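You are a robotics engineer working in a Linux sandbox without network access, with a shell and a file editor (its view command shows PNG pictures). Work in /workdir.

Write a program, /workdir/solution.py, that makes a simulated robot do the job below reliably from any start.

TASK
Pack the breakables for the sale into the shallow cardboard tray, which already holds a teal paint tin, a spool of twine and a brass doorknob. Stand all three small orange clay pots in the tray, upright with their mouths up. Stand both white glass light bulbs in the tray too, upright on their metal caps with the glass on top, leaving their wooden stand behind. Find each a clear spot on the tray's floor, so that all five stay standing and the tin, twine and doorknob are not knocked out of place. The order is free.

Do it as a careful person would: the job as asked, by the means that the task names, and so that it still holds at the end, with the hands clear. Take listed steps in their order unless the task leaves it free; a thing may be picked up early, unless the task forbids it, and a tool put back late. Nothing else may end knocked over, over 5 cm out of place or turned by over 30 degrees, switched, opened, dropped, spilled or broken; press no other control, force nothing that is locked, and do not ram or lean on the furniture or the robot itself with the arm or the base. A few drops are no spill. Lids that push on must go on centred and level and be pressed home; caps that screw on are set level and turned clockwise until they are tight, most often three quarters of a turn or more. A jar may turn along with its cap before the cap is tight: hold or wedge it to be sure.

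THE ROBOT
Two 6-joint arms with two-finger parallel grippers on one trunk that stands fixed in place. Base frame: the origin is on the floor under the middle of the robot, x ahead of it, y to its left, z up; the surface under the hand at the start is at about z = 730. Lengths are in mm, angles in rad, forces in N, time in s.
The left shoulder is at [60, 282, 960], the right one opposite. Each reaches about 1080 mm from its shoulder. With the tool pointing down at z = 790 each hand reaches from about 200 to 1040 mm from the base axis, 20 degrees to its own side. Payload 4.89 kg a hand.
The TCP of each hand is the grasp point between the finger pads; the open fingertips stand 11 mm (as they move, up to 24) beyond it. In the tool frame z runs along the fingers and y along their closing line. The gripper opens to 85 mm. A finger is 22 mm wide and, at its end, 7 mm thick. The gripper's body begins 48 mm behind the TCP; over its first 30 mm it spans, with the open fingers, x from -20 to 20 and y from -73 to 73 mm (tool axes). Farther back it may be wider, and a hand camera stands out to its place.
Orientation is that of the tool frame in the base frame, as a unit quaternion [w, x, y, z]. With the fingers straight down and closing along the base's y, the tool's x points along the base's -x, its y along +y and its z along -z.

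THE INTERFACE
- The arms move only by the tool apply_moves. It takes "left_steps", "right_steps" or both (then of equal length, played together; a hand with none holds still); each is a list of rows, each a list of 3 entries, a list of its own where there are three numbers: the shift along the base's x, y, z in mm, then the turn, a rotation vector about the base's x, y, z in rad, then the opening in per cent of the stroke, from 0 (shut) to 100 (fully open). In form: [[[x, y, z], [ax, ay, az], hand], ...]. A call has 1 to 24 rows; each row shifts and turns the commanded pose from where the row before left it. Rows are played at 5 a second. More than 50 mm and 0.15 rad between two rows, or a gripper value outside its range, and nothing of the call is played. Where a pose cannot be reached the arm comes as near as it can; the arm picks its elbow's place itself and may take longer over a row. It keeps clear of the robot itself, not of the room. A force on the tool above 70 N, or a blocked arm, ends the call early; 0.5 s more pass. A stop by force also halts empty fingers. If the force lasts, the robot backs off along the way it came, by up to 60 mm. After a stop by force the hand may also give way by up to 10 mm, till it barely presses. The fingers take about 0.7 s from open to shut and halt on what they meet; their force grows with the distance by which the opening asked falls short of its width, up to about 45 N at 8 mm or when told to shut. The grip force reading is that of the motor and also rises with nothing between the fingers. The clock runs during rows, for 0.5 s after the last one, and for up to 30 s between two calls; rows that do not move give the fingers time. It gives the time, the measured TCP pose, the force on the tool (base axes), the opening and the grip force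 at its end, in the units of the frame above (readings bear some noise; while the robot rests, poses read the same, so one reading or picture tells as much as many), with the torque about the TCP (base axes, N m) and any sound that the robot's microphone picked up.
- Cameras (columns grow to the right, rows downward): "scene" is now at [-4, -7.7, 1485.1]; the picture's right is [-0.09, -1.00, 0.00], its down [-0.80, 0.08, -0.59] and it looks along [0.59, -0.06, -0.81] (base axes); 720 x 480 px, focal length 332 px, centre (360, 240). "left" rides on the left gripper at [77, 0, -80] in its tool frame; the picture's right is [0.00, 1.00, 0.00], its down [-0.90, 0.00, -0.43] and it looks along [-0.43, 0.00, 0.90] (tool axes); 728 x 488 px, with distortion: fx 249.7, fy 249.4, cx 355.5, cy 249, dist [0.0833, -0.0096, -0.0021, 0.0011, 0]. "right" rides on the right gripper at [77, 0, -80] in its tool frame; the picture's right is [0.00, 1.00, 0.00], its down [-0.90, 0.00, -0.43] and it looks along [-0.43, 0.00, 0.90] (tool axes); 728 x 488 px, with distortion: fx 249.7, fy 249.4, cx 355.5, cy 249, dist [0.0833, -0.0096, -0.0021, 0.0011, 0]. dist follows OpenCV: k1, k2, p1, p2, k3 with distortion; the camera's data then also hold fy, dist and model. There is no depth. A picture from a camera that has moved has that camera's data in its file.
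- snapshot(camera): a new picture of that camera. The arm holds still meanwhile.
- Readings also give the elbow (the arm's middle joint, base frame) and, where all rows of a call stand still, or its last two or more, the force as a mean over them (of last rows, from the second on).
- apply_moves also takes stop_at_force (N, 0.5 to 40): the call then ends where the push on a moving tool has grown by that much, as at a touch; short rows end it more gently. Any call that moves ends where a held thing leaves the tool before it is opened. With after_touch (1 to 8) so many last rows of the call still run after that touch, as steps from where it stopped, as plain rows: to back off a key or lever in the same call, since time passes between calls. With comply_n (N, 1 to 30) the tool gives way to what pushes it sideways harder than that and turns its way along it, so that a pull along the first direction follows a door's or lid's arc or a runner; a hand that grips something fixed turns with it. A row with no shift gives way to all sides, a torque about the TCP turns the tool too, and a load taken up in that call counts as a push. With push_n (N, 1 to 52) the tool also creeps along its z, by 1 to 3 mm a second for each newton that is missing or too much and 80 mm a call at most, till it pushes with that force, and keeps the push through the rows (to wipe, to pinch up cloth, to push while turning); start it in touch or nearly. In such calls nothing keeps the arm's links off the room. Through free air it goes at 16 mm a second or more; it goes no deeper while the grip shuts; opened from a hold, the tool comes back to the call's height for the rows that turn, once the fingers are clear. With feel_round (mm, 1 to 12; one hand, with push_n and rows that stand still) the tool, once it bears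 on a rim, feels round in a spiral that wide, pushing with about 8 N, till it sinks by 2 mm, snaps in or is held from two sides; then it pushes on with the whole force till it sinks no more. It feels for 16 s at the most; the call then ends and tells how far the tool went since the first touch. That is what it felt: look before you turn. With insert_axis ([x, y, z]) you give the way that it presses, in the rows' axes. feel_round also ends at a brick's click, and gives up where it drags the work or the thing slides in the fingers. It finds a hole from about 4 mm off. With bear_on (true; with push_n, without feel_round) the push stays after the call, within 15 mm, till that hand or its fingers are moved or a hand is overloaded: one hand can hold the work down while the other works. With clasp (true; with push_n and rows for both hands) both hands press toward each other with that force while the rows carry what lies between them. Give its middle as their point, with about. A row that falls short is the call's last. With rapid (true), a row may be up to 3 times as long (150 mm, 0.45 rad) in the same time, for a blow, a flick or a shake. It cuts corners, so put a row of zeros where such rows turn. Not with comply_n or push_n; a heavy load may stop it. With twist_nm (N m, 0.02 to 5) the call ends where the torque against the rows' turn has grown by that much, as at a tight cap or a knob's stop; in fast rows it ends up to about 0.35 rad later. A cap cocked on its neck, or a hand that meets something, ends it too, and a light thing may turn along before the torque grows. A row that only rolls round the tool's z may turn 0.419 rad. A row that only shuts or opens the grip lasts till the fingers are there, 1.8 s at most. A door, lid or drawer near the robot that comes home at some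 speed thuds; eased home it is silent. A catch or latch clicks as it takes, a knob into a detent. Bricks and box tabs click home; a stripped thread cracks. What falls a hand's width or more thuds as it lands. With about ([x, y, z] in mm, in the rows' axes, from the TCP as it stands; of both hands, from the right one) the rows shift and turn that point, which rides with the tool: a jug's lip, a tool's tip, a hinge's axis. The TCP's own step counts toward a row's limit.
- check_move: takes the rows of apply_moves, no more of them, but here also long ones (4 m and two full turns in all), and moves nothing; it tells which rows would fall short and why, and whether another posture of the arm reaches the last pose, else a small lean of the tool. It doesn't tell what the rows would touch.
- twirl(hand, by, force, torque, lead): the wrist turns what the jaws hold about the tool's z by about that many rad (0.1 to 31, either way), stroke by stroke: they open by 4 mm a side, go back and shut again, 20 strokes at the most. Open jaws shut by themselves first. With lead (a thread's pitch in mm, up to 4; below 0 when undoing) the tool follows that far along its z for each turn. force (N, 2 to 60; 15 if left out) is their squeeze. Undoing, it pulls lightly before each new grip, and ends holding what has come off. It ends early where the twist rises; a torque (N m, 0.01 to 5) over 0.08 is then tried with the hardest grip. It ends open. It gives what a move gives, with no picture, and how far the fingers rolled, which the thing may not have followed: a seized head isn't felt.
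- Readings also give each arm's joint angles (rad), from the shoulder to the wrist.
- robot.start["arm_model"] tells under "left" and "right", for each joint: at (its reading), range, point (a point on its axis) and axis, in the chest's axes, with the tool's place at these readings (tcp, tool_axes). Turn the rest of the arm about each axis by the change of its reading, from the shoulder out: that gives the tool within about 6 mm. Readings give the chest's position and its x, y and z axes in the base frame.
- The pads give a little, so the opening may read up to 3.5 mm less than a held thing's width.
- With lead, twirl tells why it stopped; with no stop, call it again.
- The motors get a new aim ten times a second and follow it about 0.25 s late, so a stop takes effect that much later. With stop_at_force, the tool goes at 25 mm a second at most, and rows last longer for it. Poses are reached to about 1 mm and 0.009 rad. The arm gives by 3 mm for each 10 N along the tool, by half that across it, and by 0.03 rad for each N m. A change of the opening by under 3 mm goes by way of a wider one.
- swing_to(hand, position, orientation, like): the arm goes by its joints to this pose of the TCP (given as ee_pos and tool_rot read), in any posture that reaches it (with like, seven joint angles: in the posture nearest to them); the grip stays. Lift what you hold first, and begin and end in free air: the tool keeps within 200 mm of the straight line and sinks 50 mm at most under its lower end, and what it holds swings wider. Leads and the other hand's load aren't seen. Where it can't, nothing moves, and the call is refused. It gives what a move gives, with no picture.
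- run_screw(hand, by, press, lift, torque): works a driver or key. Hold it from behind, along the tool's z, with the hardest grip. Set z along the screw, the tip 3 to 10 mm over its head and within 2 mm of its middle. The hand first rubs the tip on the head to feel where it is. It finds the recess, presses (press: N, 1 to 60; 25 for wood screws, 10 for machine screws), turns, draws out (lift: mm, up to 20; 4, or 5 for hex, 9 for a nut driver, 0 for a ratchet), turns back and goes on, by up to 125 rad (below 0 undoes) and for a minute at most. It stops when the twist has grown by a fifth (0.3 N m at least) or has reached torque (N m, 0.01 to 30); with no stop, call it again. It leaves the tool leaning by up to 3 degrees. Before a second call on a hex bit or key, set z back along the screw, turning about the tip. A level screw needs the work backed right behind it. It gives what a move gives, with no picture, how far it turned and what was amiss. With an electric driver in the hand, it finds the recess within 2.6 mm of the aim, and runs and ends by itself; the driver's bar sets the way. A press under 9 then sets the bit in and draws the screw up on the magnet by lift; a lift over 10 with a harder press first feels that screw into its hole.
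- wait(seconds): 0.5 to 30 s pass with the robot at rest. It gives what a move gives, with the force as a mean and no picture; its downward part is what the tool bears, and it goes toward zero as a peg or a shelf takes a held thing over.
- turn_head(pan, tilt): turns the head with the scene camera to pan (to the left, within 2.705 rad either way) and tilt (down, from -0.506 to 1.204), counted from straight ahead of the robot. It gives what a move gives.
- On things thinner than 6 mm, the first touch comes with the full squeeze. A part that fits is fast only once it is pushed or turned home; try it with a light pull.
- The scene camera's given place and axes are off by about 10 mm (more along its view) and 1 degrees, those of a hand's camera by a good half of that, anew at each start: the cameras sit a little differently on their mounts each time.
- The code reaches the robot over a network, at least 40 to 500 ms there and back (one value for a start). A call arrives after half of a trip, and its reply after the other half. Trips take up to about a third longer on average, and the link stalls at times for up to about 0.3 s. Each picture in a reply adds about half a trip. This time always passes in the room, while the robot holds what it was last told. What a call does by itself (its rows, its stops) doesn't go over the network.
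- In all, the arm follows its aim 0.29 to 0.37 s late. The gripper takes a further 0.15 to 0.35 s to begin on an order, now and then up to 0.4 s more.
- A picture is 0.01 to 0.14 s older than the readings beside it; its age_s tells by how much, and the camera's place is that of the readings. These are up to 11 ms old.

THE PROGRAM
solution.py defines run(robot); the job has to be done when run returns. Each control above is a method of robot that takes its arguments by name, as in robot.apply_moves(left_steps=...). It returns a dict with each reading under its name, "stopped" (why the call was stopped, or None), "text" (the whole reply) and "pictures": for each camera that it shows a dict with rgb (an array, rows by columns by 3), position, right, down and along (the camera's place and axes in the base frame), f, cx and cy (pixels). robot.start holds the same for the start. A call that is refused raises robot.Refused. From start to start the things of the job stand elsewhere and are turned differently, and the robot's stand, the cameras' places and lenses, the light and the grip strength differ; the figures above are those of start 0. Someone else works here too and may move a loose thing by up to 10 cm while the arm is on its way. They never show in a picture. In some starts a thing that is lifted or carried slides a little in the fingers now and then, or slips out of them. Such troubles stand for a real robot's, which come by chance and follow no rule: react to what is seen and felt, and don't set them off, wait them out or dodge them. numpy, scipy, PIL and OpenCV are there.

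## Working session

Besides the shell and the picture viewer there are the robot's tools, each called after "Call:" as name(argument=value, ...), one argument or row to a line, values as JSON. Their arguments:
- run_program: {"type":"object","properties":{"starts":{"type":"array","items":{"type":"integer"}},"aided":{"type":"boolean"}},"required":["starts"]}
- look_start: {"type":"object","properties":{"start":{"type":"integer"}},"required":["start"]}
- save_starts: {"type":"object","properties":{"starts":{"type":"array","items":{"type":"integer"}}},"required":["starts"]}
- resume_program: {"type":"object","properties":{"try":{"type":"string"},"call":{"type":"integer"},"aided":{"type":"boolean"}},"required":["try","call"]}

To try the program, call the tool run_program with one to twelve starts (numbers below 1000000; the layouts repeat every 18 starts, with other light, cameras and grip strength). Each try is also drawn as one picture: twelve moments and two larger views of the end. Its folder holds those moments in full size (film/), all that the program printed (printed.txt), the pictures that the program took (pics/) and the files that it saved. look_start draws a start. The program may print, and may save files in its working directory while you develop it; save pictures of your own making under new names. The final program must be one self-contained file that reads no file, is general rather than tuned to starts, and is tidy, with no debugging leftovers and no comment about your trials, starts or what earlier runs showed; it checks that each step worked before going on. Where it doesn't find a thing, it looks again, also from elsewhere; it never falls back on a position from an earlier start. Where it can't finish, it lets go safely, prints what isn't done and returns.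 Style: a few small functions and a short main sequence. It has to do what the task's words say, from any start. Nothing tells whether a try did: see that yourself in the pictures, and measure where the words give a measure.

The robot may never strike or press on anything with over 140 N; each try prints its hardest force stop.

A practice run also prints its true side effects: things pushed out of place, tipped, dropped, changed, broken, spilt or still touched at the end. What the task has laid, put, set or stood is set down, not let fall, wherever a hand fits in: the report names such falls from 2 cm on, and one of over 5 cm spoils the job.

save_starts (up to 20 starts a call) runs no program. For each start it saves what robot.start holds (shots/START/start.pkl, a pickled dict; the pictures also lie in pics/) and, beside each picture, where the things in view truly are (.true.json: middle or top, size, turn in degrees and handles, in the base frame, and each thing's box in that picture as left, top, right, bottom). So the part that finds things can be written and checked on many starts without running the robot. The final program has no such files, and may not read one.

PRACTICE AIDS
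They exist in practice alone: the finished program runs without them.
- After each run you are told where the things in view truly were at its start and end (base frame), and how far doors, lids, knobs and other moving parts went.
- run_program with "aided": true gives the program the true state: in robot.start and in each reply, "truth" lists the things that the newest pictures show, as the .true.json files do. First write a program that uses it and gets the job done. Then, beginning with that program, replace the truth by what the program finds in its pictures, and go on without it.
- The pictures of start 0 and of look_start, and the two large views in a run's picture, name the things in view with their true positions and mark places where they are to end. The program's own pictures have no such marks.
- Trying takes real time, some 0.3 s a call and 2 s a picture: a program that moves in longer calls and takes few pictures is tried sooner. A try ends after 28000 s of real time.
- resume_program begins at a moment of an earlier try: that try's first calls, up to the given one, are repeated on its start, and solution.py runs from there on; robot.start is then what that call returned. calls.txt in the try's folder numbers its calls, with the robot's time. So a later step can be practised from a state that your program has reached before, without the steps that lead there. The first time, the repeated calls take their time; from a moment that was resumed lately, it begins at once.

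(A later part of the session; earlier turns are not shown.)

Call:
run_program(
  starts=[45,46,47,48,49,50,51,52,53,54,55,56],
)

```text
start 45: the program ran to its end; ended at 295 s after 151 calls; force stops 0; side effects: none; picture: runs/018_start45/film.png
truly, at the start (base frame, mm): clay pot middle [525.0, -343.0, 765.0], turned -48.0 degrees; cob tray top [475.0, -50.0, 734.0], turned -90.0 degrees; clay pot middle [391.0, 291.0, 765.0], turned 147.0 degrees; clay pot middle [534.0, 373.0, 765.0], turned -49.0 degrees; light bulb middle [900.0, 70.0, 788.0], turned -90.0 degrees; light bulb middle [900.0, -10.0, 788.0], turned -90.0 degrees; enamel tin middle [543.0, -175.0, 783.0], turned 180.0 degrees; twine spool middle [400.0, -185.0, 764.0], turned 180.0 degrees; brass doorknob middle [467.0, -190.0, 764.0], turned 180.0 degrees; right screw middle [720.0, 275.0, 806.0], slid to 0.0 (shut 0.0, open 24.0); left screw middle [720.0, 385.0, 806.0], slid to 0.0 (shut 0.0, open 24.0); screw block middle [720.0, 330.0, 760.0], turned -90.0 degrees; sale ticket middle [650.0, 120.0, 731.0], turned -92.0 degrees; chair leg middle [625.0, -390.0, 750.0], turned -90.0 degrees; chair rail middle [710.0, -391.0, 742.0], turned 176.0 degrees; long screwdriver middle [659.0, -61.0, 742.0], turned -85.0 degrees
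truly, at the end (base frame, mm): clay pot middle [467.0, -109.0, 769.0], turned 42.0 degrees; cob tray top [475.0, -50.0, 734.0], turned -90.0 degrees; clay pot middle [435.0, 71.0, 769.0], turned 98.0 degrees; clay pot middle [414.0, -25.0, 769.0], turned -89.0 degrees; light bulb middle [538.0, 62.0, 784.0], turned -83.0 degrees; light bulb middle [532.0, -33.0, 784.0], turned -73.0 degrees; enamel tin middle [543.0, -175.0, 783.0], turned 180.0 degrees; twine spool middle [400.0, -185.0, 764.0], turned 180.0 degrees; brass doorknob middle [467.0, -190.0, 764.0], turned 180.0 degrees; chair leg middle [625.0, -390.0, 750.0], turned -90.0 degrees; left screw middle [720.0, 385.0, 806.0], slid to 0.0 (shut 0.0, open 24.0); sold stamp middle [640.0, 620.0, 769.0], turned -100.0 degrees; cash box key middle [674.0, 710.0, 838.0], turned 180.0 degrees; earth strap middle [670.0, -600.0, 737.0], turned -95.0 degrees; cash box lock middle [674.0, 710.0, 820.0], turned to 0.0 degrees (shut 0.0, open 90.0); chair rail middle [710.0, -391.0, 742.0], turned 176.0 degrees
truly, parts that move: right screw slides from 0 (shut) to 24 (open) mm: 0 at the start, 0 to 0 on the way, 0 at the end; left screw slides from 0 (shut) to 24 (open) mm: 0 at the start, 0 to 0 on the way, 0 at the end; cash box lock turns from 0 (shut) to 90 (open) degrees: 0 at the start, 0 to 0 on the way, 0 at the end; spring scale pan slides from 0 (shut) to 24 (open) mm: 0.1 at the start, 0.1 to 0.1 on the way, 0.1 at the end; cell tester probe slides from 0 (shut) to 22 (open) mm: -0 at the start, -0 to -0 on the way, -0 at the end; bulb tester test key slides from 0 (shut) to 4 (open) mm: -0 at the start, -0 to -0 on the way, -0 at the end
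Done: 3 of 3 pots seen standing in the tray.
Done: 2 of 2 bulbs seen standing in the tray.

start 46: the program ran to its end; ended at 262 s after 149 calls; force stops 0; side effects: none; picture: runs/018_start46/film.png
truly, at the start (base frame, mm): clay pot middle [412.0, -548.0, 765.0], turned -149.0 degrees; cob tray top [525.0, -100.0, 734.0], turned -90.0 degrees; clay pot middle [403.0, 348.0, 765.0], turned -173.0 degrees; clay pot middle [575.0, 150.0, 765.0], turned 98.0 degrees; light bulb middle [950.0, 20.0, 788.0], turned -90.0 degrees; light bulb middle [950.0, -60.0, 788.0], turned -90.0 degrees; enamel tin middle [593.0, -225.0, 783.0], turned 180.0 degrees; twine spool middle [450.0, -235.0, 764.0], turned -180.0 degrees; brass doorknob middle [517.0, -240.0, 764.0], turned -180.0 degrees; right screw middle [770.0, 225.0, 806.0], slid to 0.0 (shut 0.0, open 24.0); sale ticket middle [700.0, 70.0, 731.0], turned -92.0 degrees; screw block middle [770.0, 280.0, 760.0], turned -90.0 degrees; long screwdriver middle [709.0, -111.0, 742.0], turned -85.0 degrees; cob tray middle [525.0, -100.0, 757.0], turned -90.0 degrees; earth strap middle [720.0, -650.0, 737.0], turned -95.0 degrees; chair leg middle [675.0, -440.0, 750.0], turned -90.0 degrees
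truly, at the end (base frame, mm): clay pot middle [515.0, -159.0, 769.0], turned -28.0 degrees; cob tray top [525.0, -100.0, 734.0], turned -90.0 degrees; clay pot middle [470.0, -70.0, 769.0], turned 152.0 degrees; clay pot middle [493.0, 22.0, 769.0], turned 68.0 degrees; light bulb middle [590.0, 0.0, 784.0], turned -100.0 degrees; light bulb middle [585.0, -92.0, 784.0], turned -90.0 degrees; enamel tin middle [593.0, -225.0, 783.0], turned -180.0 degrees; twine spool middle [450.0, -235.0, 764.0], turned -180.0 degrees; brass doorknob middle [517.0, -240.0, 764.0], turned -180.0 degrees; chair leg middle [675.0, -440.0, 750.0], turned -90.0 degrees; sold stamp middle [690.0, 570.0, 769.0], turned -100.0 degrees; chair rail middle [760.0, -441.0, 742.0], turned 176.0 degrees; earth strap middle [720.0, -650.0, 737.0], turned -95.0 degrees; dead battery box middle [810.0, 490.0, 767.0], turned -90.0 degrees; screw block middle [770.0, 280.0, 760.0], turned -90.0 degrees
truly, parts that move: right screw slides from 0 (shut) to 24 (open) mm: 0 at the start, 0 to 0 on the way, 0 at the end; left screw slides from 0 (shut) to 24 (open) mm: 0 at the start, 0 to 0 on the way, 0 at the end; cash box lock turns from 0 (shut) to 90 (open) degrees: 0 at the start, 0 to 0 on the way, 0 at the end; spring scale pan slides from 0 (shut) to 24 (open) mm: 0.1 at the start, 0.1 to 0.1 on the way, 0.1 at the end; cell tester probe slides from 0 (shut) to 22 (open) mm: -0 at the start, -0 to -0 on the way, -0 at the end; bulb tester test key slides from 0 (shut) to 4 (open) mm: -0 at the start, -0 to -0 on the way, -0 at the end
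Done: 3 of 3 pots seen standing in the tray.
Done: 2 of 2 bulbs seen standing in the tray.

start 47: the program ran to its end; ended at 239 s after 162 calls; force stops 0; side effects: none; picture: runs/018_start47/film.png
truly, at the start (base frame, mm): clay pot middle [393.0, -410.0, 765.0], turned 100.0 degrees; cob tray top [475.0, -100.0, 734.0], turned -90.0 degrees; clay pot middle [389.0, 278.0, 765.0], turned 34.0 degrees; clay pot middle [434.0, 412.0, 765.0], turned -160.0 degrees; light bulb middle [900.0, 20.0, 788.0], turned -90.0 degrees; light bulb middle [900.0, -60.0, 788.0], turned -90.0 degrees; enamel tin middle [543.0, -225.0, 783.0], turned 180.0 degrees; twine spool middle [400.0, -235.0, 764.0], turned -180.0 degrees; brass doorknob middle [467.0, -240.0, 764.0], turned -180.0 degrees; left screw middle [720.0, 335.0, 806.0], slid to 0.0 (shut 0.0, open 24.0); right screw middle [720.0, 225.0, 806.0], slid to 0.0 (shut 0.0, open 24.0); chair leg middle [625.0, -440.0, 750.0], turned -90.0 degrees; screw block middle [720.0, 280.0, 760.0], turned -90.0 degrees; chair rail middle [710.0, -441.0, 742.0], turned 176.0 degrees; cob tray middle [475.0, -100.0, 757.0], turned -90.0 degrees; long screwdriver middle [659.0, -111.0, 742.0], turned -85.0 degrees
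truly, at the end (base frame, mm): clay pot middle [477.0, -160.0, 769.0], turned -152.0 degrees; cob tray top [475.0, -100.0, 734.0], turned -90.0 degrees; clay pot middle [423.0, 21.0, 769.0], turned -6.0 degrees; clay pot middle [411.0, -77.0, 769.0], turned 161.0 degrees; light bulb middle [523.0, 18.0, 784.0], turned -90.0 degrees; light bulb middle [530.0, -72.0, 784.0], turned -80.0 degrees; enamel tin middle [543.0, -225.0, 783.0], turned 180.0 degrees; twine spool middle [400.0, -235.0, 764.0], turned 180.0 degrees; brass doorknob middle [467.0, -240.0, 764.0], turned 180.0 degrees; chair leg middle [625.0, -440.0, 750.0], turned -90.0 degrees; cash box key middle [674.0, 660.0, 838.0], turned 180.0 degrees; sold stamp middle [640.0, 570.0, 769.0], turned -100.0 degrees; cash box lock middle [674.0, 660.0, 820.0], turned to 0.0 degrees (shut 0.0, open 90.0); left screw middle [720.0, 335.0, 806.0], slid to 0.0 (shut 0.0, open 24.0); chair rail middle [710.0, -441.0, 742.0], turned 176.0 degrees; earth strap middle [670.0, -650.0, 737.0], turned -95.0 degrees
truly, parts that move: left screw slides from 0 (shut) to 24 (open) mm: 0 at the start, 0 to 0 on the way, 0 at the end; right screw slides from 0 (shut) to 24 (open) mm: 0 at the start, 0 to 0 on the way, 0 at the end; cash box lock turns from 0 (shut) to 90 (open) degrees: 0 at the start, 0 to 0 on the way, 0 at the end; spring scale pan slides from 0 (shut) to 24 (open) mm: 0.1 at the start, 0.1 to 0.1 on the way, 0.1 at the end; cell tester probe slides from 0 (shut) to 22 (open) mm: -0 at the start, -0 to -0 on the way, -0 at the end; bulb tester test key slides from 0 (shut) to 4 (open) mm: -0 at the start, -0 to -0 on the way, -0 at the end
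Done: 3 of 3 pots seen standing in the tray.
Done: 2 of 2 bulbs seen standing in the tray.

start 48: the program ran to its end; ended at 257 s after 151 calls; force stops 0; side effects: none; picture: runs/018_start48/film.png
truly, at the start (base frame, mm): clay pot middle [367.0, -411.0, 765.0], turned -64.0 degrees; cob tray top [475.0, -100.0, 734.0], turned -90.0 degrees; clay pot middle [365.0, 273.0, 765.0], turned -77.0 degrees; clay pot middle [591.0, 468.0, 765.0], turned 66.0 degrees; light bulb middle [900.0, 20.0, 788.0], turned -90.0 degrees; light bulb middle [900.0, -60.0, 788.0], turned -90.0 degrees; enamel tin middle [543.0, -225.0, 783.0], turned 180.0 degrees; twine spool middle [400.0, -235.0, 764.0], turned 180.0 degrees; brass doorknob middle [467.0, -240.0, 764.0], turned 180.0 degrees; left screw middle [720.0, 335.0, 806.0], slid to 0.0 (shut 0.0, open 24.0); right screw middle [720.0, 225.0, 806.0], slid to 0.0 (shut 0.0, open 24.0); screw block middle [720.0, 280.0, 760.0], turned -90.0 degrees; long screwdriver middle [659.0, -111.0, 742.0], turned -85.0 degrees; dead battery box middle [760.0, 490.0, 767.0], turned -90.0 degrees; torch battery middle [894.0, 250.0, 760.0], turned -84.0 degrees; driver trigger middle [890.0, 478.0, 796.0], slid to -0.0 (shut 0.0, open 4.0)
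truly, at the end (base frame, mm): clay pot middle [465.0, -165.0, 769.0], turned 33.0 degrees; cob tray top [475.0, -100.0, 734.0], turned -90.0 degrees; clay pot middle [437.0, 18.0, 769.0], turned -118.0 degrees; clay pot middle [416.0, -82.0, 769.0], turned 6.0 degrees; light bulb middle [533.0, 5.0, 784.0], turned -90.0 degrees; light bulb middle [535.0, -85.0, 784.0], turned -89.0 degrees; enamel tin middle [543.0, -225.0, 783.0], turned 180.0 degrees; twine spool middle [400.0, -235.0, 764.0], turned 180.0 degrees; brass doorknob middle [467.0, -240.0, 764.0], turned 180.0 degrees; chair leg middle [625.0, -440.0, 750.0], turned -90.0 degrees; cash box key middle [674.0, 660.0, 838.0], turned 180.0 degrees; sold stamp middle [640.0, 570.0, 769.0], turned -100.0 degrees; cash box lock middle [674.0, 660.0, 820.0], turned to 0.0 degrees (shut 0.0, open 90.0); left screw middle [720.0, 335.0, 806.0], slid to 0.0 (shut 0.0, open 24.0); chair rail middle [710.0, -441.0, 742.0], turned 176.0 degrees; earth strap middle [670.0, -650.0, 737.0], turned -95.0 degrees
truly, parts that move: left screw slides from 0 (shut) to 24 (open) mm: 0 at the start, 0 to 0 on the way, 0 at the end; right screw slides from 0 (shut) to 24 (open) mm: 0 at the start, 0 to 0 on the way, 0 at the end; driver trigger slides from 0 (shut) to 4 (open) mm: -0 at the start, -0 to -0 on the way, -0 at the end; cash box lock turns from 0 (shut) to 90 (open) degrees: 0 at the start, 0 to 0 on the way, 0 at the end; spring scale pan slides from 0 (shut) to 24 (open) mm: 0.1 at the start, 0.1 to 0.1 on the way, 0.1 at the end; cell tester probe slides from 0 (shut) to 22 (open) mm: -0 at the start, -0 to -0 on the way, -0 at the end; bulb tester test key slides from 0 (shut) to 4 (open) mm: -0 at the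 start, -0 to -0 on the way, -0 at the end
Done: 3 of 3 pots seen standing in the tray.
Done: 2 of 2 bulbs seen standing in the tray.

start 49: the program ran to its end; ended at 308 s after 151 calls; force stops 0; side effects: none; picture: runs/018_start49/film.png
truly, at the start (base frame, mm): clay pot middle [444.0, -510.0, 765.0], turned 168.0 degrees; cob tray top [425.0, -50.0, 734.0], turned -90.0 degrees; clay pot middle [425.0, 302.0, 765.0], turned 46.0 degrees; clay pot middle [461.0, 545.0, 765.0], turned -24.0 degrees; light bulb middle [850.0, 70.0, 788.0], turned -90.0 degrees; light bulb middle [850.0, -10.0, 788.0], turned -90.0 degrees; enamel tin middle [493.0, -175.0, 783.0], turned 180.0 degrees; twine spool middle [350.0, -185.0, 764.0], turned 180.0 degrees; brass doorknob middle [417.0, -190.0, 764.0], turned 180.0 degrees; left screw middle [670.0, 385.0, 806.0], slid to 0.0 (shut 0.0, open 24.0); right screw middle [670.0, 275.0, 806.0], slid to 0.0 (shut 0.0, open 24.0); screw block middle [670.0, 330.0, 760.0], turned -90.0 degrees; dead battery box middle [710.0, 540.0, 767.0], turned -90.0 degrees; chair rail middle [660.0, -391.0, 742.0], turned 176.0 degrees; driver trigger middle [840.0, 528.0, 796.0], slid to -0.0 (shut 0.0, open 4.0); iron weight middle [850.0, -250.0, 764.0], turned -90.0 degrees
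truly, at the end (base frame, mm): clay pot middle [415.0, -108.0, 769.0], turned -82.0 degrees; cob tray top [425.0, -50.0, 734.0], turned -90.0 degrees; clay pot middle [391.0, 73.0, 769.0], turned -3.0 degrees; clay pot middle [365.0, -21.0, 769.0], turned -71.0 degrees; light bulb middle [491.0, 55.0, 784.0], turned -94.0 degrees; light bulb middle [488.0, -39.0, 784.0], turned -80.0 degrees; enamel tin middle [493.0, -175.0, 783.0], turned 180.0 degrees; twine spool middle [350.0, -185.0, 764.0], turned 180.0 degrees; brass doorknob middle [417.0, -190.0, 764.0], turned 180.0 degrees; chair leg middle [575.0, -390.0, 750.0], turned -90.0 degrees; left screw middle [670.0, 385.0, 806.0], slid to 0.0 (shut 0.0, open 24.0); sold stamp middle [590.0, 620.0, 769.0], turned -100.0 degrees; cash box key middle [624.0, 710.0, 838.0], turned 180.0 degrees; earth strap middle [620.0, -600.0, 737.0], turned -95.0 degrees; cash box lock middle [624.0, 710.0, 820.0], turned to 0.0 degrees (shut 0.0, open 90.0); chair rail middle [660.0, -391.0, 742.0], turned 176.0 degrees
truly, parts that move: left screw slides from 0 (shut) to 24 (open) mm: 0 at the start, 0 to 0 on the way, 0 at the end; right screw slides from 0 (shut) to 24 (open) mm: 0 at the start, 0 to 0 on the way, 0 at the end; driver trigger slides from 0 (shut) to 4 (open) mm: -0 at the start, -0 to -0 on the way, -0 at the end; spring scale pan slides from 0 (shut) to 24 (open) mm: 0.1 at the start, 0.1 to 0.1 on the way, 0.1 at the end; cash box lock turns from 0 (shut) to 90 (open) degrees: 0 at the start, 0 to 0 on the way, 0 at the end; cash box handle turns from 0 (shut) to 90 (open) degrees: -0 at the start, -0 to -0 on the way, -0 at the end; cell tester probe slides from 0 (shut) to 22 (open) mm: -0 at the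 start, -0 to -0 on the way, -0 at the end; bulb tester test key slides from 0 (shut) to 4 (open) mm: -0 at the start, -0 to -0 on the way, -0 at the end
Done: 3 of 3 pots seen standing in the tray.
Done: 2 of 2 bulbs seen standing in the tray.

start 50: the program ran to its end; ended at 303 s after 171 calls; force stops 0; side effects: none; picture: runs/018_start50/film.png
truly, at the start (base frame, mm): clay pot middle [504.0, -442.0, 765.0], turned -151.0 degrees; cob tray top [525.0, 0.0, 734.0], turned -90.0 degrees; clay pot middle [446.0, 383.0, 765.0], turned 93.0 degrees; clay pot middle [584.0, 539.0, 765.0], turned -79.0 degrees; light bulb middle [950.0, 120.0, 788.0], turned -90.0 degrees; light bulb middle [950.0, 40.0, 788.0], turned -90.0 degrees; enamel tin middle [593.0, -125.0, 783.0], turned 180.0 degrees; twine spool middle [450.0, -135.0, 764.0], turned 180.0 degrees; brass doorknob middle [517.0, -140.0, 764.0], turned 180.0 degrees; chair leg middle [675.0, -340.0, 750.0], turned -90.0 degrees; chair rail middle [760.0, -341.0, 742.0], turned 176.0 degrees; right screw middle [770.0, 325.0, 806.0], slid to 0.0 (shut 0.0, open 24.0); left screw middle [770.0, 435.0, 806.0], slid to 0.0 (shut 0.0, open 24.0); cob tray middle [525.0, 0.0, 757.0], turned -90.0 degrees; screw block middle [770.0, 380.0, 760.0], turned -90.0 degrees; long screwdriver middle [709.0, -11.0, 742.0], turned -85.0 degrees
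truly, at the end (base frame, mm): clay pot middle [515.0, -61.0, 769.0], turned -52.0 degrees; cob tray top [525.0, 0.0, 734.0], turned -90.0 degrees; clay pot middle [487.0, 123.0, 769.0], turned 42.0 degrees; clay pot middle [467.0, 25.0, 769.0], turned -149.0 degrees; light bulb middle [586.0, 110.0, 784.0], turned -80.0 degrees; light bulb middle [582.0, 19.0, 784.0], turned -120.0 degrees; enamel tin middle [593.0, -125.0, 783.0], turned 180.0 degrees; twine spool middle [450.0, -135.0, 764.0], turned 180.0 degrees; brass doorknob middle [517.0, -140.0, 764.0], turned 180.0 degrees; left screw middle [770.0, 435.0, 806.0], slid to 0.0 (shut 0.0, open 24.0); chair leg middle [675.0, -340.0, 750.0], turned -90.0 degrees; earth strap middle [720.0, -550.0, 737.0], turned -95.0 degrees; sold stamp middle [690.0, 670.0, 769.0], turned -100.0 degrees; right screw middle [770.0, 325.0, 806.0], slid to 0.0 (shut 0.0, open 24.0); screw block middle [770.0, 380.0, 760.0], turned -90.0 degrees; chair rail middle [760.0, -341.0, 742.0], turned 176.0 degrees
truly, parts that move: right screw slides from 0 (shut) to 24 (open) mm: 0 at the start, 0 to 0 on the way, 0 at the end; left screw slides from 0 (shut) to 24 (open) mm: 0 at the start, 0 to 0 on the way, 0 at the end; spring scale pan slides from 0 (shut) to 24 (open) mm: 0.1 at the start, 0.1 to 0.1 on the way, 0.1 at the end; cash box lock turns from 0 (shut) to 90 (open) degrees: 0 at the start, 0 to 0 on the way, 0 at the end; cell tester probe slides from 0 (shut) to 22 (open) mm: -0 at the start, -0 to -0 on the way, -0 at the end; bulb tester test key slides from 0 (shut) to 4 (open) mm: -0 at the start, -0 to -0 on the way, -0 at the end
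Done: 3 of 3 pots seen standing in the tray.
Done: 2 of 2 bulbs seen standing in the tray.

start 51: the program ran to its end; ended at 268 s after 150 calls; force stops 0; side effects: none; picture: runs/018_start51/film.png
truly, at the start (base frame, mm): clay pot middle [428.0, -357.0, 765.0], turned -6.0 degrees; cob tray top [525.0, -50.0, 734.0], turned -90.0 degrees; clay pot middle [429.0, 245.0, 765.0], turned -133.0 degrees; clay pot middle [452.0, 482.0, 765.0], turned -137.0 degrees; light bulb middle [950.0, 70.0, 788.0], turned -90.0 degrees; light bulb middle [950.0, -10.0, 788.0], turned -90.0 degrees; enamel tin middle [593.0, -175.0, 783.0], turned 180.0 degrees; twine spool middle [450.0, -185.0, 764.0], turned 180.0 degrees; brass doorknob middle [517.0, -190.0, 764.0], turned 180.0 degrees; long screwdriver middle [709.0, -61.0, 742.0], turned -85.0 degrees; chair leg middle [675.0, -390.0, 750.0], turned -90.0 degrees; cob tray middle [525.0, -50.0, 757.0], turned -90.0 degrees; chair rail middle [760.0, -391.0, 742.0], turned 176.0 degrees; right screw middle [770.0, 275.0, 806.0], slid to 0.0 (shut 0.0, open 24.0); iron weight middle [950.0, -180.0, 759.0], turned -90.0 degrees; iron weight middle [950.0, -250.0, 764.0], turned -90.0 degrees
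truly, at the end (base frame, mm): clay pot middle [517.0, -116.0, 769.0], turned 75.0 degrees; cob tray top [525.0, -50.0, 734.0], turned -90.0 degrees; clay pot middle [485.0, 69.0, 769.0], turned -172.0 degrees; clay pot middle [461.0, -31.0, 769.0], turned 168.0 degrees; light bulb middle [584.0, 60.0, 784.0], turned -87.0 degrees; light bulb middle [584.0, -31.0, 784.0], turned -89.0 degrees; enamel tin middle [593.0, -175.0, 783.0], turned 180.0 degrees; twine spool middle [450.0, -185.0, 764.0], turned 180.0 degrees; brass doorknob middle [517.0, -190.0, 764.0], turned 180.0 degrees; chair leg middle [675.0, -390.0, 750.0], turned -90.0 degrees; sold stamp middle [690.0, 620.0, 769.0], turned -100.0 degrees; left screw middle [770.0, 385.0, 806.0], slid to 0.0 (shut 0.0, open 24.0); earth strap middle [720.0, -600.0, 737.0], turned -95.0 degrees; cash box lock middle [724.0, 710.0, 820.0], turned to 0.0 degrees (shut 0.0, open 90.0); chair rail middle [760.0, -391.0, 742.0], turned 176.0 degrees; right screw middle [770.0, 275.0, 806.0], slid to 0.0 (shut 0.0, open 24.0)
truly, parts that move: right screw slides from 0 (shut) to 24 (open) mm: 0 at the start, 0 to 0 on the way, 0 at the end; left screw slides from 0 (shut) to 24 (open) mm: 0 at the start, 0 to 0 on the way, 0 at the end; spring scale pan slides from 0 (shut) to 24 (open) mm: 0.1 at the start, 0.1 to 0.1 on the way, 0.1 at the end; cash box lock turns from 0 (shut) to 90 (open) degrees: 0 at the start, 0 to 0 on the way, 0 at the end; cell tester probe slides from 0 (shut) to 22 (open) mm: -0 at the start, -0 to -0 on the way, -0 at the end; bulb tester test key slides from 0 (shut) to 4 (open) mm: -0 at the start, -0 to -0 on the way, -0 at the end
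Done: 3 of 3 pots seen standing in the tray.
Done: 2 of 2 bulbs seen standing in the tray.

start 52: the program ran to its end; ended at 260 s after 151 calls; force stops 0; side effects: none; picture: runs/018_start52/film.png
truly, at the start (base frame, mm): clay pot middle [456.0, -432.0, 765.0], turned -106.0 degrees; cob tray top [575.0, -50.0, 734.0], turned -90.0 degrees; clay pot middle [461.0, 240.0, 765.0], turned 144.0 degrees; clay pot middle [597.0, 496.0, 765.0], turned -81.0 degrees; light bulb middle [1000.0, 70.0, 788.0], turned -90.0 degrees; light bulb middle [1000.0, -10.0, 788.0], turned -90.0 degrees; enamel tin middle [643.0, -175.0, 783.0], turned 180.0 degrees; twine spool middle [500.0, -185.0, 764.0], turned 180.0 degrees; brass doorknob middle [567.0, -190.0, 764.0], turned 180.0 degrees; cob tray middle [575.0, -50.0, 757.0], turned -90.0 degrees; right screw middle [820.0, 275.0, 806.0], slid to 0.0 (shut 0.0, open 24.0); left screw middle [820.0, 385.0, 806.0], slid to 0.0 (shut 0.0, open 24.0); screw block middle [820.0, 330.0, 760.0], turned -90.0 degrees; sale ticket middle [750.0, 120.0, 731.0], turned -92.0 degrees; long screwdriver middle [759.0, -61.0, 742.0], turned -85.0 degrees; chair leg middle [725.0, -390.0, 750.0], turned -90.0 degrees
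truly, at the end (base frame, mm): clay pot middle [564.0, -108.0, 769.0], turned -6.0 degrees; cob tray top [575.0, -50.0, 734.0], turned -90.0 degrees; clay pot middle [539.0, 72.0, 769.0], turned 104.0 degrees; clay pot middle [517.0, -24.0, 769.0], turned -142.0 degrees; light bulb middle [640.0, 57.0, 784.0], turned -80.0 degrees; light bulb middle [635.0, -34.0, 784.0], turned -80.0 degrees; enamel tin middle [643.0, -175.0, 783.0], turned 180.0 degrees; twine spool middle [500.0, -185.0, 764.0], turned 180.0 degrees; brass doorknob middle [567.0, -190.0, 764.0], turned 180.0 degrees; chair leg middle [725.0, -390.0, 750.0], turned -90.0 degrees; sold stamp middle [740.0, 620.0, 769.0], turned -100.0 degrees; earth strap middle [770.0, -600.0, 737.0], turned -95.0 degrees; chair rail middle [810.0, -391.0, 742.0], turned 176.0 degrees
truly, parts that move: right screw slides from 0 (shut) to 24 (open) mm: 0 at the start, 0 to 0 on the way, 0 at the end; left screw slides from 0 (shut) to 24 (open) mm: 0 at the start, 0 to 0 on the way, 0 at the end; cash box handle turns from 0 (shut) to 90 (open) degrees: -0 at the start, -0 to -0 on the way, -0 at the end; cash box lock turns from 0 (shut) to 90 (open) degrees: 0 at the start, 0 to 0 on the way, 0 at the end; cell tester probe slides from 0 (shut) to 22 (open) mm: -0 at the start, -0 to -0 on the way, -0 at the end; bulb tester test key slides from 0 (shut) to 4 (open) mm: -0 at the start, -0 to -0 on the way, -0 at the end; spring scale pan slides from 0 (shut) to 24 (open) mm: 0.1 at the start, 0.1 to 0.1 on the way, 0.1 at the end
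Done: 3 of 3 pots seen standing in the tray.
Done: 2 of 2 bulbs seen standing in the tray.

start 53: the program ran to its end; ended at 313 s after 173 calls; force stops 0; side effects: none; picture: runs/018_start53/film.png
truly, at the start (base frame, mm): clay pot middle [535.0, -263.0, 765.0], turned -85.0 degrees; cob tray top [525.0, 0.0, 734.0], turned -90.0 degrees; clay pot middle [399.0, 355.0, 765.0], turned 180.0 degrees; clay pot middle [688.0, 553.0, 765.0], turned 16.0 degrees; light bulb middle [950.0, 120.0, 788.0], turned -90.0 degrees; light bulb middle [950.0, 40.0, 788.0], turned -90.0 degrees; enamel tin middle [593.0, -125.0, 783.0], turned 180.0 degrees; twine spool middle [450.0, -135.0, 764.0], turned 180.0 degrees; brass doorknob middle [517.0, -140.0, 764.0], turned 180.0 degrees; right screw middle [770.0, 325.0, 806.0], slid to 0.0 (shut 0.0, open 24.0); left screw middle [770.0, 435.0, 806.0], slid to 0.0 (shut 0.0, open 24.0); chair leg middle [675.0, -340.0, 750.0], turned -90.0 degrees; cob tray middle [525.0, 0.0, 757.0], turned -90.0 degrees; screw block middle [770.0, 380.0, 760.0], turned -90.0 degrees; long screwdriver middle [709.0, -11.0, 742.0], turned -85.0 degrees; chair rail middle [760.0, -341.0, 742.0], turned 176.0 degrees
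truly, at the end (base frame, mm): clay pot middle [518.0, -60.0, 769.0], turned -79.0 degrees; cob tray top [525.0, 0.0, 734.0], turned -90.0 degrees; clay pot middle [484.0, 118.0, 769.0], turned 118.0 degrees; clay pot middle [463.0, 21.0, 769.0], turned -34.0 degrees; light bulb middle [584.0, 113.0, 784.0], turned -85.0 degrees; light bulb middle [581.0, 19.0, 784.0], turned -120.0 degrees; enamel tin middle [593.0, -125.0, 783.0], turned 180.0 degrees; twine spool middle [450.0, -135.0, 764.0], turned 180.0 degrees; brass doorknob middle [517.0, -140.0, 764.0], turned 180.0 degrees; chair leg middle [675.0, -340.0, 750.0], turned -90.0 degrees; left screw middle [770.0, 435.0, 806.0], slid to 0.0 (shut 0.0, open 24.0); earth strap middle [720.0, -550.0, 737.0], turned -95.0 degrees; sold stamp middle [690.0, 670.0, 769.0], turned -100.0 degrees; right screw middle [770.0, 325.0, 806.0], slid to 0.0 (shut 0.0, open 24.0); screw block middle [770.0, 380.0, 760.0], turned -90.0 degrees; chair rail middle [760.0, -341.0, 742.0], turned 176.0 degrees
truly, parts that move: right screw slides from 0 (shut) to 24 (open) mm: 0 at the start, 0 to 0 on the way, 0 at the end; left screw slides from 0 (shut) to 24 (open) mm: 0 at the start, 0 to 0 on the way, 0 at the end; cash box lock turns from 0 (shut) to 90 (open) degrees: 0 at the start, 0 to 0 on the way, 0 at the end; cash box handle turns from 0 (shut) to 90 (open) degrees: -0 at the start, -0 to -0 on the way, -0 at the end; driver trigger slides from 0 (shut) to 4 (open) mm: -0 at the start, -0 to -0 on the way, -0 at the end; cell tester probe slides from 0 (shut) to 22 (open) mm: -0 at the start, -0 to -0 on the way, -0 at the end; bulb tester test key slides from 0 (shut) to 4 (open) mm: -0 at the start, -0 to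 -0 on the way, -0 at the end; spring scale pan slides from 0 (shut) to 24 (open) mm: 0.1 at the start, 0.1 to 0.1 on the way, 0.1 at the end
Done: 3 of 3 pots seen standing in the tray.
Done: 2 of 2 bulbs seen standing in the tray.

start 54: the program ran to its end; ended at 278 s after 153 calls; force stops 0; side effects: none; picture: runs/018_start54/film.png
truly, at the start (base frame, mm): clay pot middle [402.0, -361.0, 765.0], turned -80.0 degrees; cob tray top [475.0, -50.0, 734.0], turned -90.0 degrees; clay pot middle [359.0, 392.0, 765.0], turned -117.0 degrees; clay pot middle [538.0, 389.0, 765.0], turned 6.0 degrees; light bulb middle [900.0, 70.0, 788.0], turned -90.0 degrees; light bulb middle [900.0, -10.0, 788.0], turned -90.0 degrees; enamel tin middle [543.0, -175.0, 783.0], turned 180.0 degrees; twine spool middle [400.0, -185.0, 764.0], turned 180.0 degrees; brass doorknob middle [467.0, -190.0, 764.0], turned 180.0 degrees; left screw middle [720.0, 385.0, 806.0], slid to 0.0 (shut 0.0, open 24.0); right screw middle [720.0, 275.0, 806.0], slid to 0.0 (shut 0.0, open 24.0); cob tray middle [475.0, -50.0, 757.0], turned -90.0 degrees; screw block middle [720.0, 330.0, 760.0], turned -90.0 degrees; long screwdriver middle [659.0, -61.0, 742.0], turned -85.0 degrees; dead battery box middle [760.0, 540.0, 767.0], turned -90.0 degrees; sold stamp middle [640.0, 620.0, 769.0], turned -100.0 degrees
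truly, at the end (base frame, mm): clay pot middle [465.0, -111.0, 769.0], turned 12.0 degrees; cob tray top [475.0, -50.0, 734.0], turned -90.0 degrees; clay pot middle [414.0, -25.0, 769.0], turned -157.0 degrees; clay pot middle [440.0, 70.0, 769.0], turned -53.0 degrees; light bulb middle [538.0, 55.0, 784.0], turned -81.0 degrees; light bulb middle [531.0, -37.0, 784.0], turned -70.0 degrees; enamel tin middle [543.0, -175.0, 783.0], turned 180.0 degrees; twine spool middle [400.0, -185.0, 764.0], turned 180.0 degrees; brass doorknob middle [467.0, -190.0, 764.0], turned 180.0 degrees; chair leg middle [625.0, -390.0, 750.0], turned -90.0 degrees; sold stamp middle [640.0, 620.0, 769.0], turned -100.0 degrees; left screw middle [720.0, 385.0, 806.0], slid to 0.0 (shut 0.0, open 24.0); cash box key middle [674.0, 710.0, 838.0], turned 180.0 degrees; earth strap middle [670.0, -600.0, 737.0], turned -95.0 degrees; cash box lock middle [674.0, 710.0, 820.0], turned to 0.0 degrees (shut 0.0, open 90.0); chair rail middle [710.0, -391.0, 742.0], turned 176.0 degrees
truly, parts that move: left screw slides from 0 (shut) to 24 (open) mm: 0 at the start, 0 to 0 on the way, 0 at the end; right screw slides from 0 (shut) to 24 (open) mm: 0 at the start, 0 to 0 on the way, 0 at the end; spring scale pan slides from 0 (shut) to 24 (open) mm: 0.1 at the start, 0.1 to 0.1 on the way, 0.1 at the end; cell tester probe slides from 0 (shut) to 22 (open) mm: -0 at the start, -0 to -0 on the way, -0 at the end; bulb tester test key slides from 0 (shut) to 4 (open) mm: -0 at the start, -0 to -0 on the way, -0 at the end; cash box lock turns from 0 (shut) to 90 (open) degrees: 0 at the start, 0 to 0 on the way, 0 at the end
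Done: 3 of 3 pots seen standing in the tray.
Done: 2 of 2 bulbs seen standing in the tray.

start 55: the program ran to its end; ended at 493 s after 259 calls; force stops 0; side effects: none; picture: runs/018_start55/film.png
truly, at the start (base frame, mm): clay pot middle [477.0, -471.0, 765.0], turned 106.0 degrees; cob tray top [475.0, -100.0, 734.0], turned -90.0 degrees; clay pot middle [353.0, 204.0, 765.0], turned -102.0 degrees; clay pot middle [563.0, 187.0, 765.0], turned 176.0 degrees; light bulb middle [900.0, 20.0, 788.0], turned -90.0 degrees; light bulb middle [900.0, -60.0, 788.0], turned -90.0 degrees; enamel tin middle [543.0, -225.0, 783.0], turned 180.0 degrees; twine spool middle [400.0, -235.0, 764.0], turned 180.0 degrees; brass doorknob middle [467.0, -240.0, 764.0], turned 180.0 degrees; left screw middle [720.0, 335.0, 806.0], slid to 0.0 (shut 0.0, open 24.0); right screw middle [720.0, 225.0, 806.0], slid to 0.0 (shut 0.0, open 24.0); screw block middle [720.0, 280.0, 760.0], turned -90.0 degrees; chair leg middle [625.0, -440.0, 750.0], turned -90.0 degrees; dead battery box middle [760.0, 490.0, 767.0], turned -90.0 degrees; cob tray middle [475.0, -100.0, 757.0], turned -90.0 degrees; torch battery middle [894.0, 250.0, 760.0], turned -84.0 degrees
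truly, at the end (base frame, mm): clay pot middle [466.0, -165.0, 769.0], turned -31.0 degrees; cob tray top [475.0, -100.0, 734.0], turned -90.0 degrees; clay pot middle [415.0, -77.0, 769.0], turned -122.0 degrees; clay pot middle [439.0, 18.0, 769.0], turned 153.0 degrees; light bulb middle [537.0, 0.0, 784.0], turned -90.0 degrees; light bulb middle [533.0, -90.0, 784.0], turned -90.0 degrees; enamel tin middle [543.0, -225.0, 783.0], turned 180.0 degrees; twine spool middle [400.0, -235.0, 764.0], turned 180.0 degrees; brass doorknob middle [467.0, -240.0, 764.0], turned 180.0 degrees; chair leg middle [625.0, -440.0, 750.0], turned -90.0 degrees; sold stamp middle [640.0, 570.0, 769.0], turned -100.0 degrees; left screw middle [720.0, 335.0, 806.0], slid to 0.0 (shut 0.0, open 24.0); chair rail middle [710.0, -441.0, 742.0], turned 176.0 degrees; earth strap middle [670.0, -650.0, 737.0], turned -95.0 degrees; dead battery box middle [760.0, 490.0, 767.0], turned -90.0 degrees; screw block middle [720.0, 280.0, 760.0], turned -90.0 degrees
truly, parts that move: left screw slides from 0 (shut) to 24 (open) mm: 0 at the start, 0 to 0 on the way, 0 at the end; right screw slides from 0 (shut) to 24 (open) mm: 0 at the start, 0 to 0 on the way, 0 at the end; cash box lock turns from 0 (shut) to 90 (open) degrees: 0 at the start, 0 to 0 on the way, 0 at the end; spring scale pan slides from 0 (shut) to 24 (open) mm: 0.1 at the start, 0.1 to 0.1 on the way, 0.1 at the end; cell tester probe slides from 0 (shut) to 22 (open) mm: -0 at the start, -0 to -0 on the way, -0 at the end; bulb tester test key slides from 0 (shut) to 4 (open) mm: -0 at the start, -0 to -0 on the way, -0 at the end
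Done: 3 of 3 pots seen standing in the tray.
Done: 2 of 2 bulbs seen standing in the tray.

start 56: the program ran to its end; ended at 286 s after 152 calls; force stops 0; side effects: none; picture: runs/018_start56/film.png
truly, at the start (base frame, mm): clay pot middle [533.0, -557.0, 765.0], turned -71.0 degrees; cob tray top [475.0, -100.0, 734.0], turned -90.0 degrees; clay pot middle [453.0, 244.0, 765.0], turned -27.0 degrees; clay pot middle [424.0, 424.0, 765.0], turned 145.0 degrees; light bulb middle [900.0, 20.0, 788.0], turned -90.0 degrees; light bulb middle [900.0, -60.0, 788.0], turned -90.0 degrees; enamel tin middle [543.0, -225.0, 783.0], turned 180.0 degrees; twine spool middle [400.0, -235.0, 764.0], turned 180.0 degrees; brass doorknob middle [467.0, -240.0, 764.0], turned 180.0 degrees; left screw middle [720.0, 335.0, 806.0], slid to 0.0 (shut 0.0, open 24.0); right screw middle [720.0, 225.0, 806.0], slid to 0.0 (shut 0.0, open 24.0); screw block middle [720.0, 280.0, 760.0], turned -90.0 degrees; torch battery middle [894.0, 250.0, 760.0], turned -84.0 degrees; dead battery box middle [760.0, 490.0, 767.0], turned -90.0 degrees; chair leg middle [625.0, -440.0, 750.0], turned -90.0 degrees; torch battery middle [896.0, 185.0, 760.0], turned -115.0 degrees
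truly, at the end (base frame, mm): clay pot middle [465.0, -162.0, 769.0], turned -83.0 degrees; cob tray top [475.0, -100.0, 734.0], turned -90.0 degrees; clay pot middle [441.0, 20.0, 769.0], turned -67.0 degrees; clay pot middle [414.0, -77.0, 769.0], turned 96.0 degrees; light bulb middle [541.0, 0.0, 784.0], turned -91.0 degrees; light bulb middle [534.0, -92.0, 784.0], turned -90.0 degrees; enamel tin middle [543.0, -225.0, 783.0], turned 180.0 degrees; twine spool middle [400.0, -235.0, 764.0], turned 180.0 degrees; brass doorknob middle [467.0, -240.0, 764.0], turned 180.0 degrees; chair leg middle [625.0, -440.0, 750.0], turned -90.0 degrees; cash box key middle [674.0, 660.0, 838.0], turned 180.0 degrees; sold stamp middle [640.0, 570.0, 769.0], turned -100.0 degrees; cash box lock middle [674.0, 660.0, 820.0], turned to 0.0 degrees (shut 0.0, open 90.0); left screw middle [720.0, 335.0, 806.0], slid to 0.0 (shut 0.0, open 24.0); chair rail middle [710.0, -441.0, 742.0], turned 176.0 degrees; earth strap middle [670.0, -650.0, 737.0], turned -95.0 degrees
truly, parts that move: left screw slides from 0 (shut) to 24 (open) mm: 0 at the start, 0 to 0 on the way, 0 at the end; right screw slides from 0 (shut) to 24 (open) mm: 0 at the start, 0 to 0 on the way, 0 at the end; cash box lock turns from 0 (shut) to 90 (open) degrees: 0 at the start, 0 to 0 on the way, 0 at the end; spring scale pan slides from 0 (shut) to 24 (open) mm: 0.1 at the start, 0.1 to 0.1 on the way, 0.1 at the end; cell tester probe slides from 0 (shut) to 22 (open) mm: -0 at the start, -0 to -0 on the way, -0 at the end; bulb tester test key slides from 0 (shut) to 4 (open) mm: -0 at the start, -0 to -0 on the way, -0 at the end
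Done: 3 of 3 pots seen standing in the tray.
Done: 2 of 2 bulbs seen standing in the tray.
```

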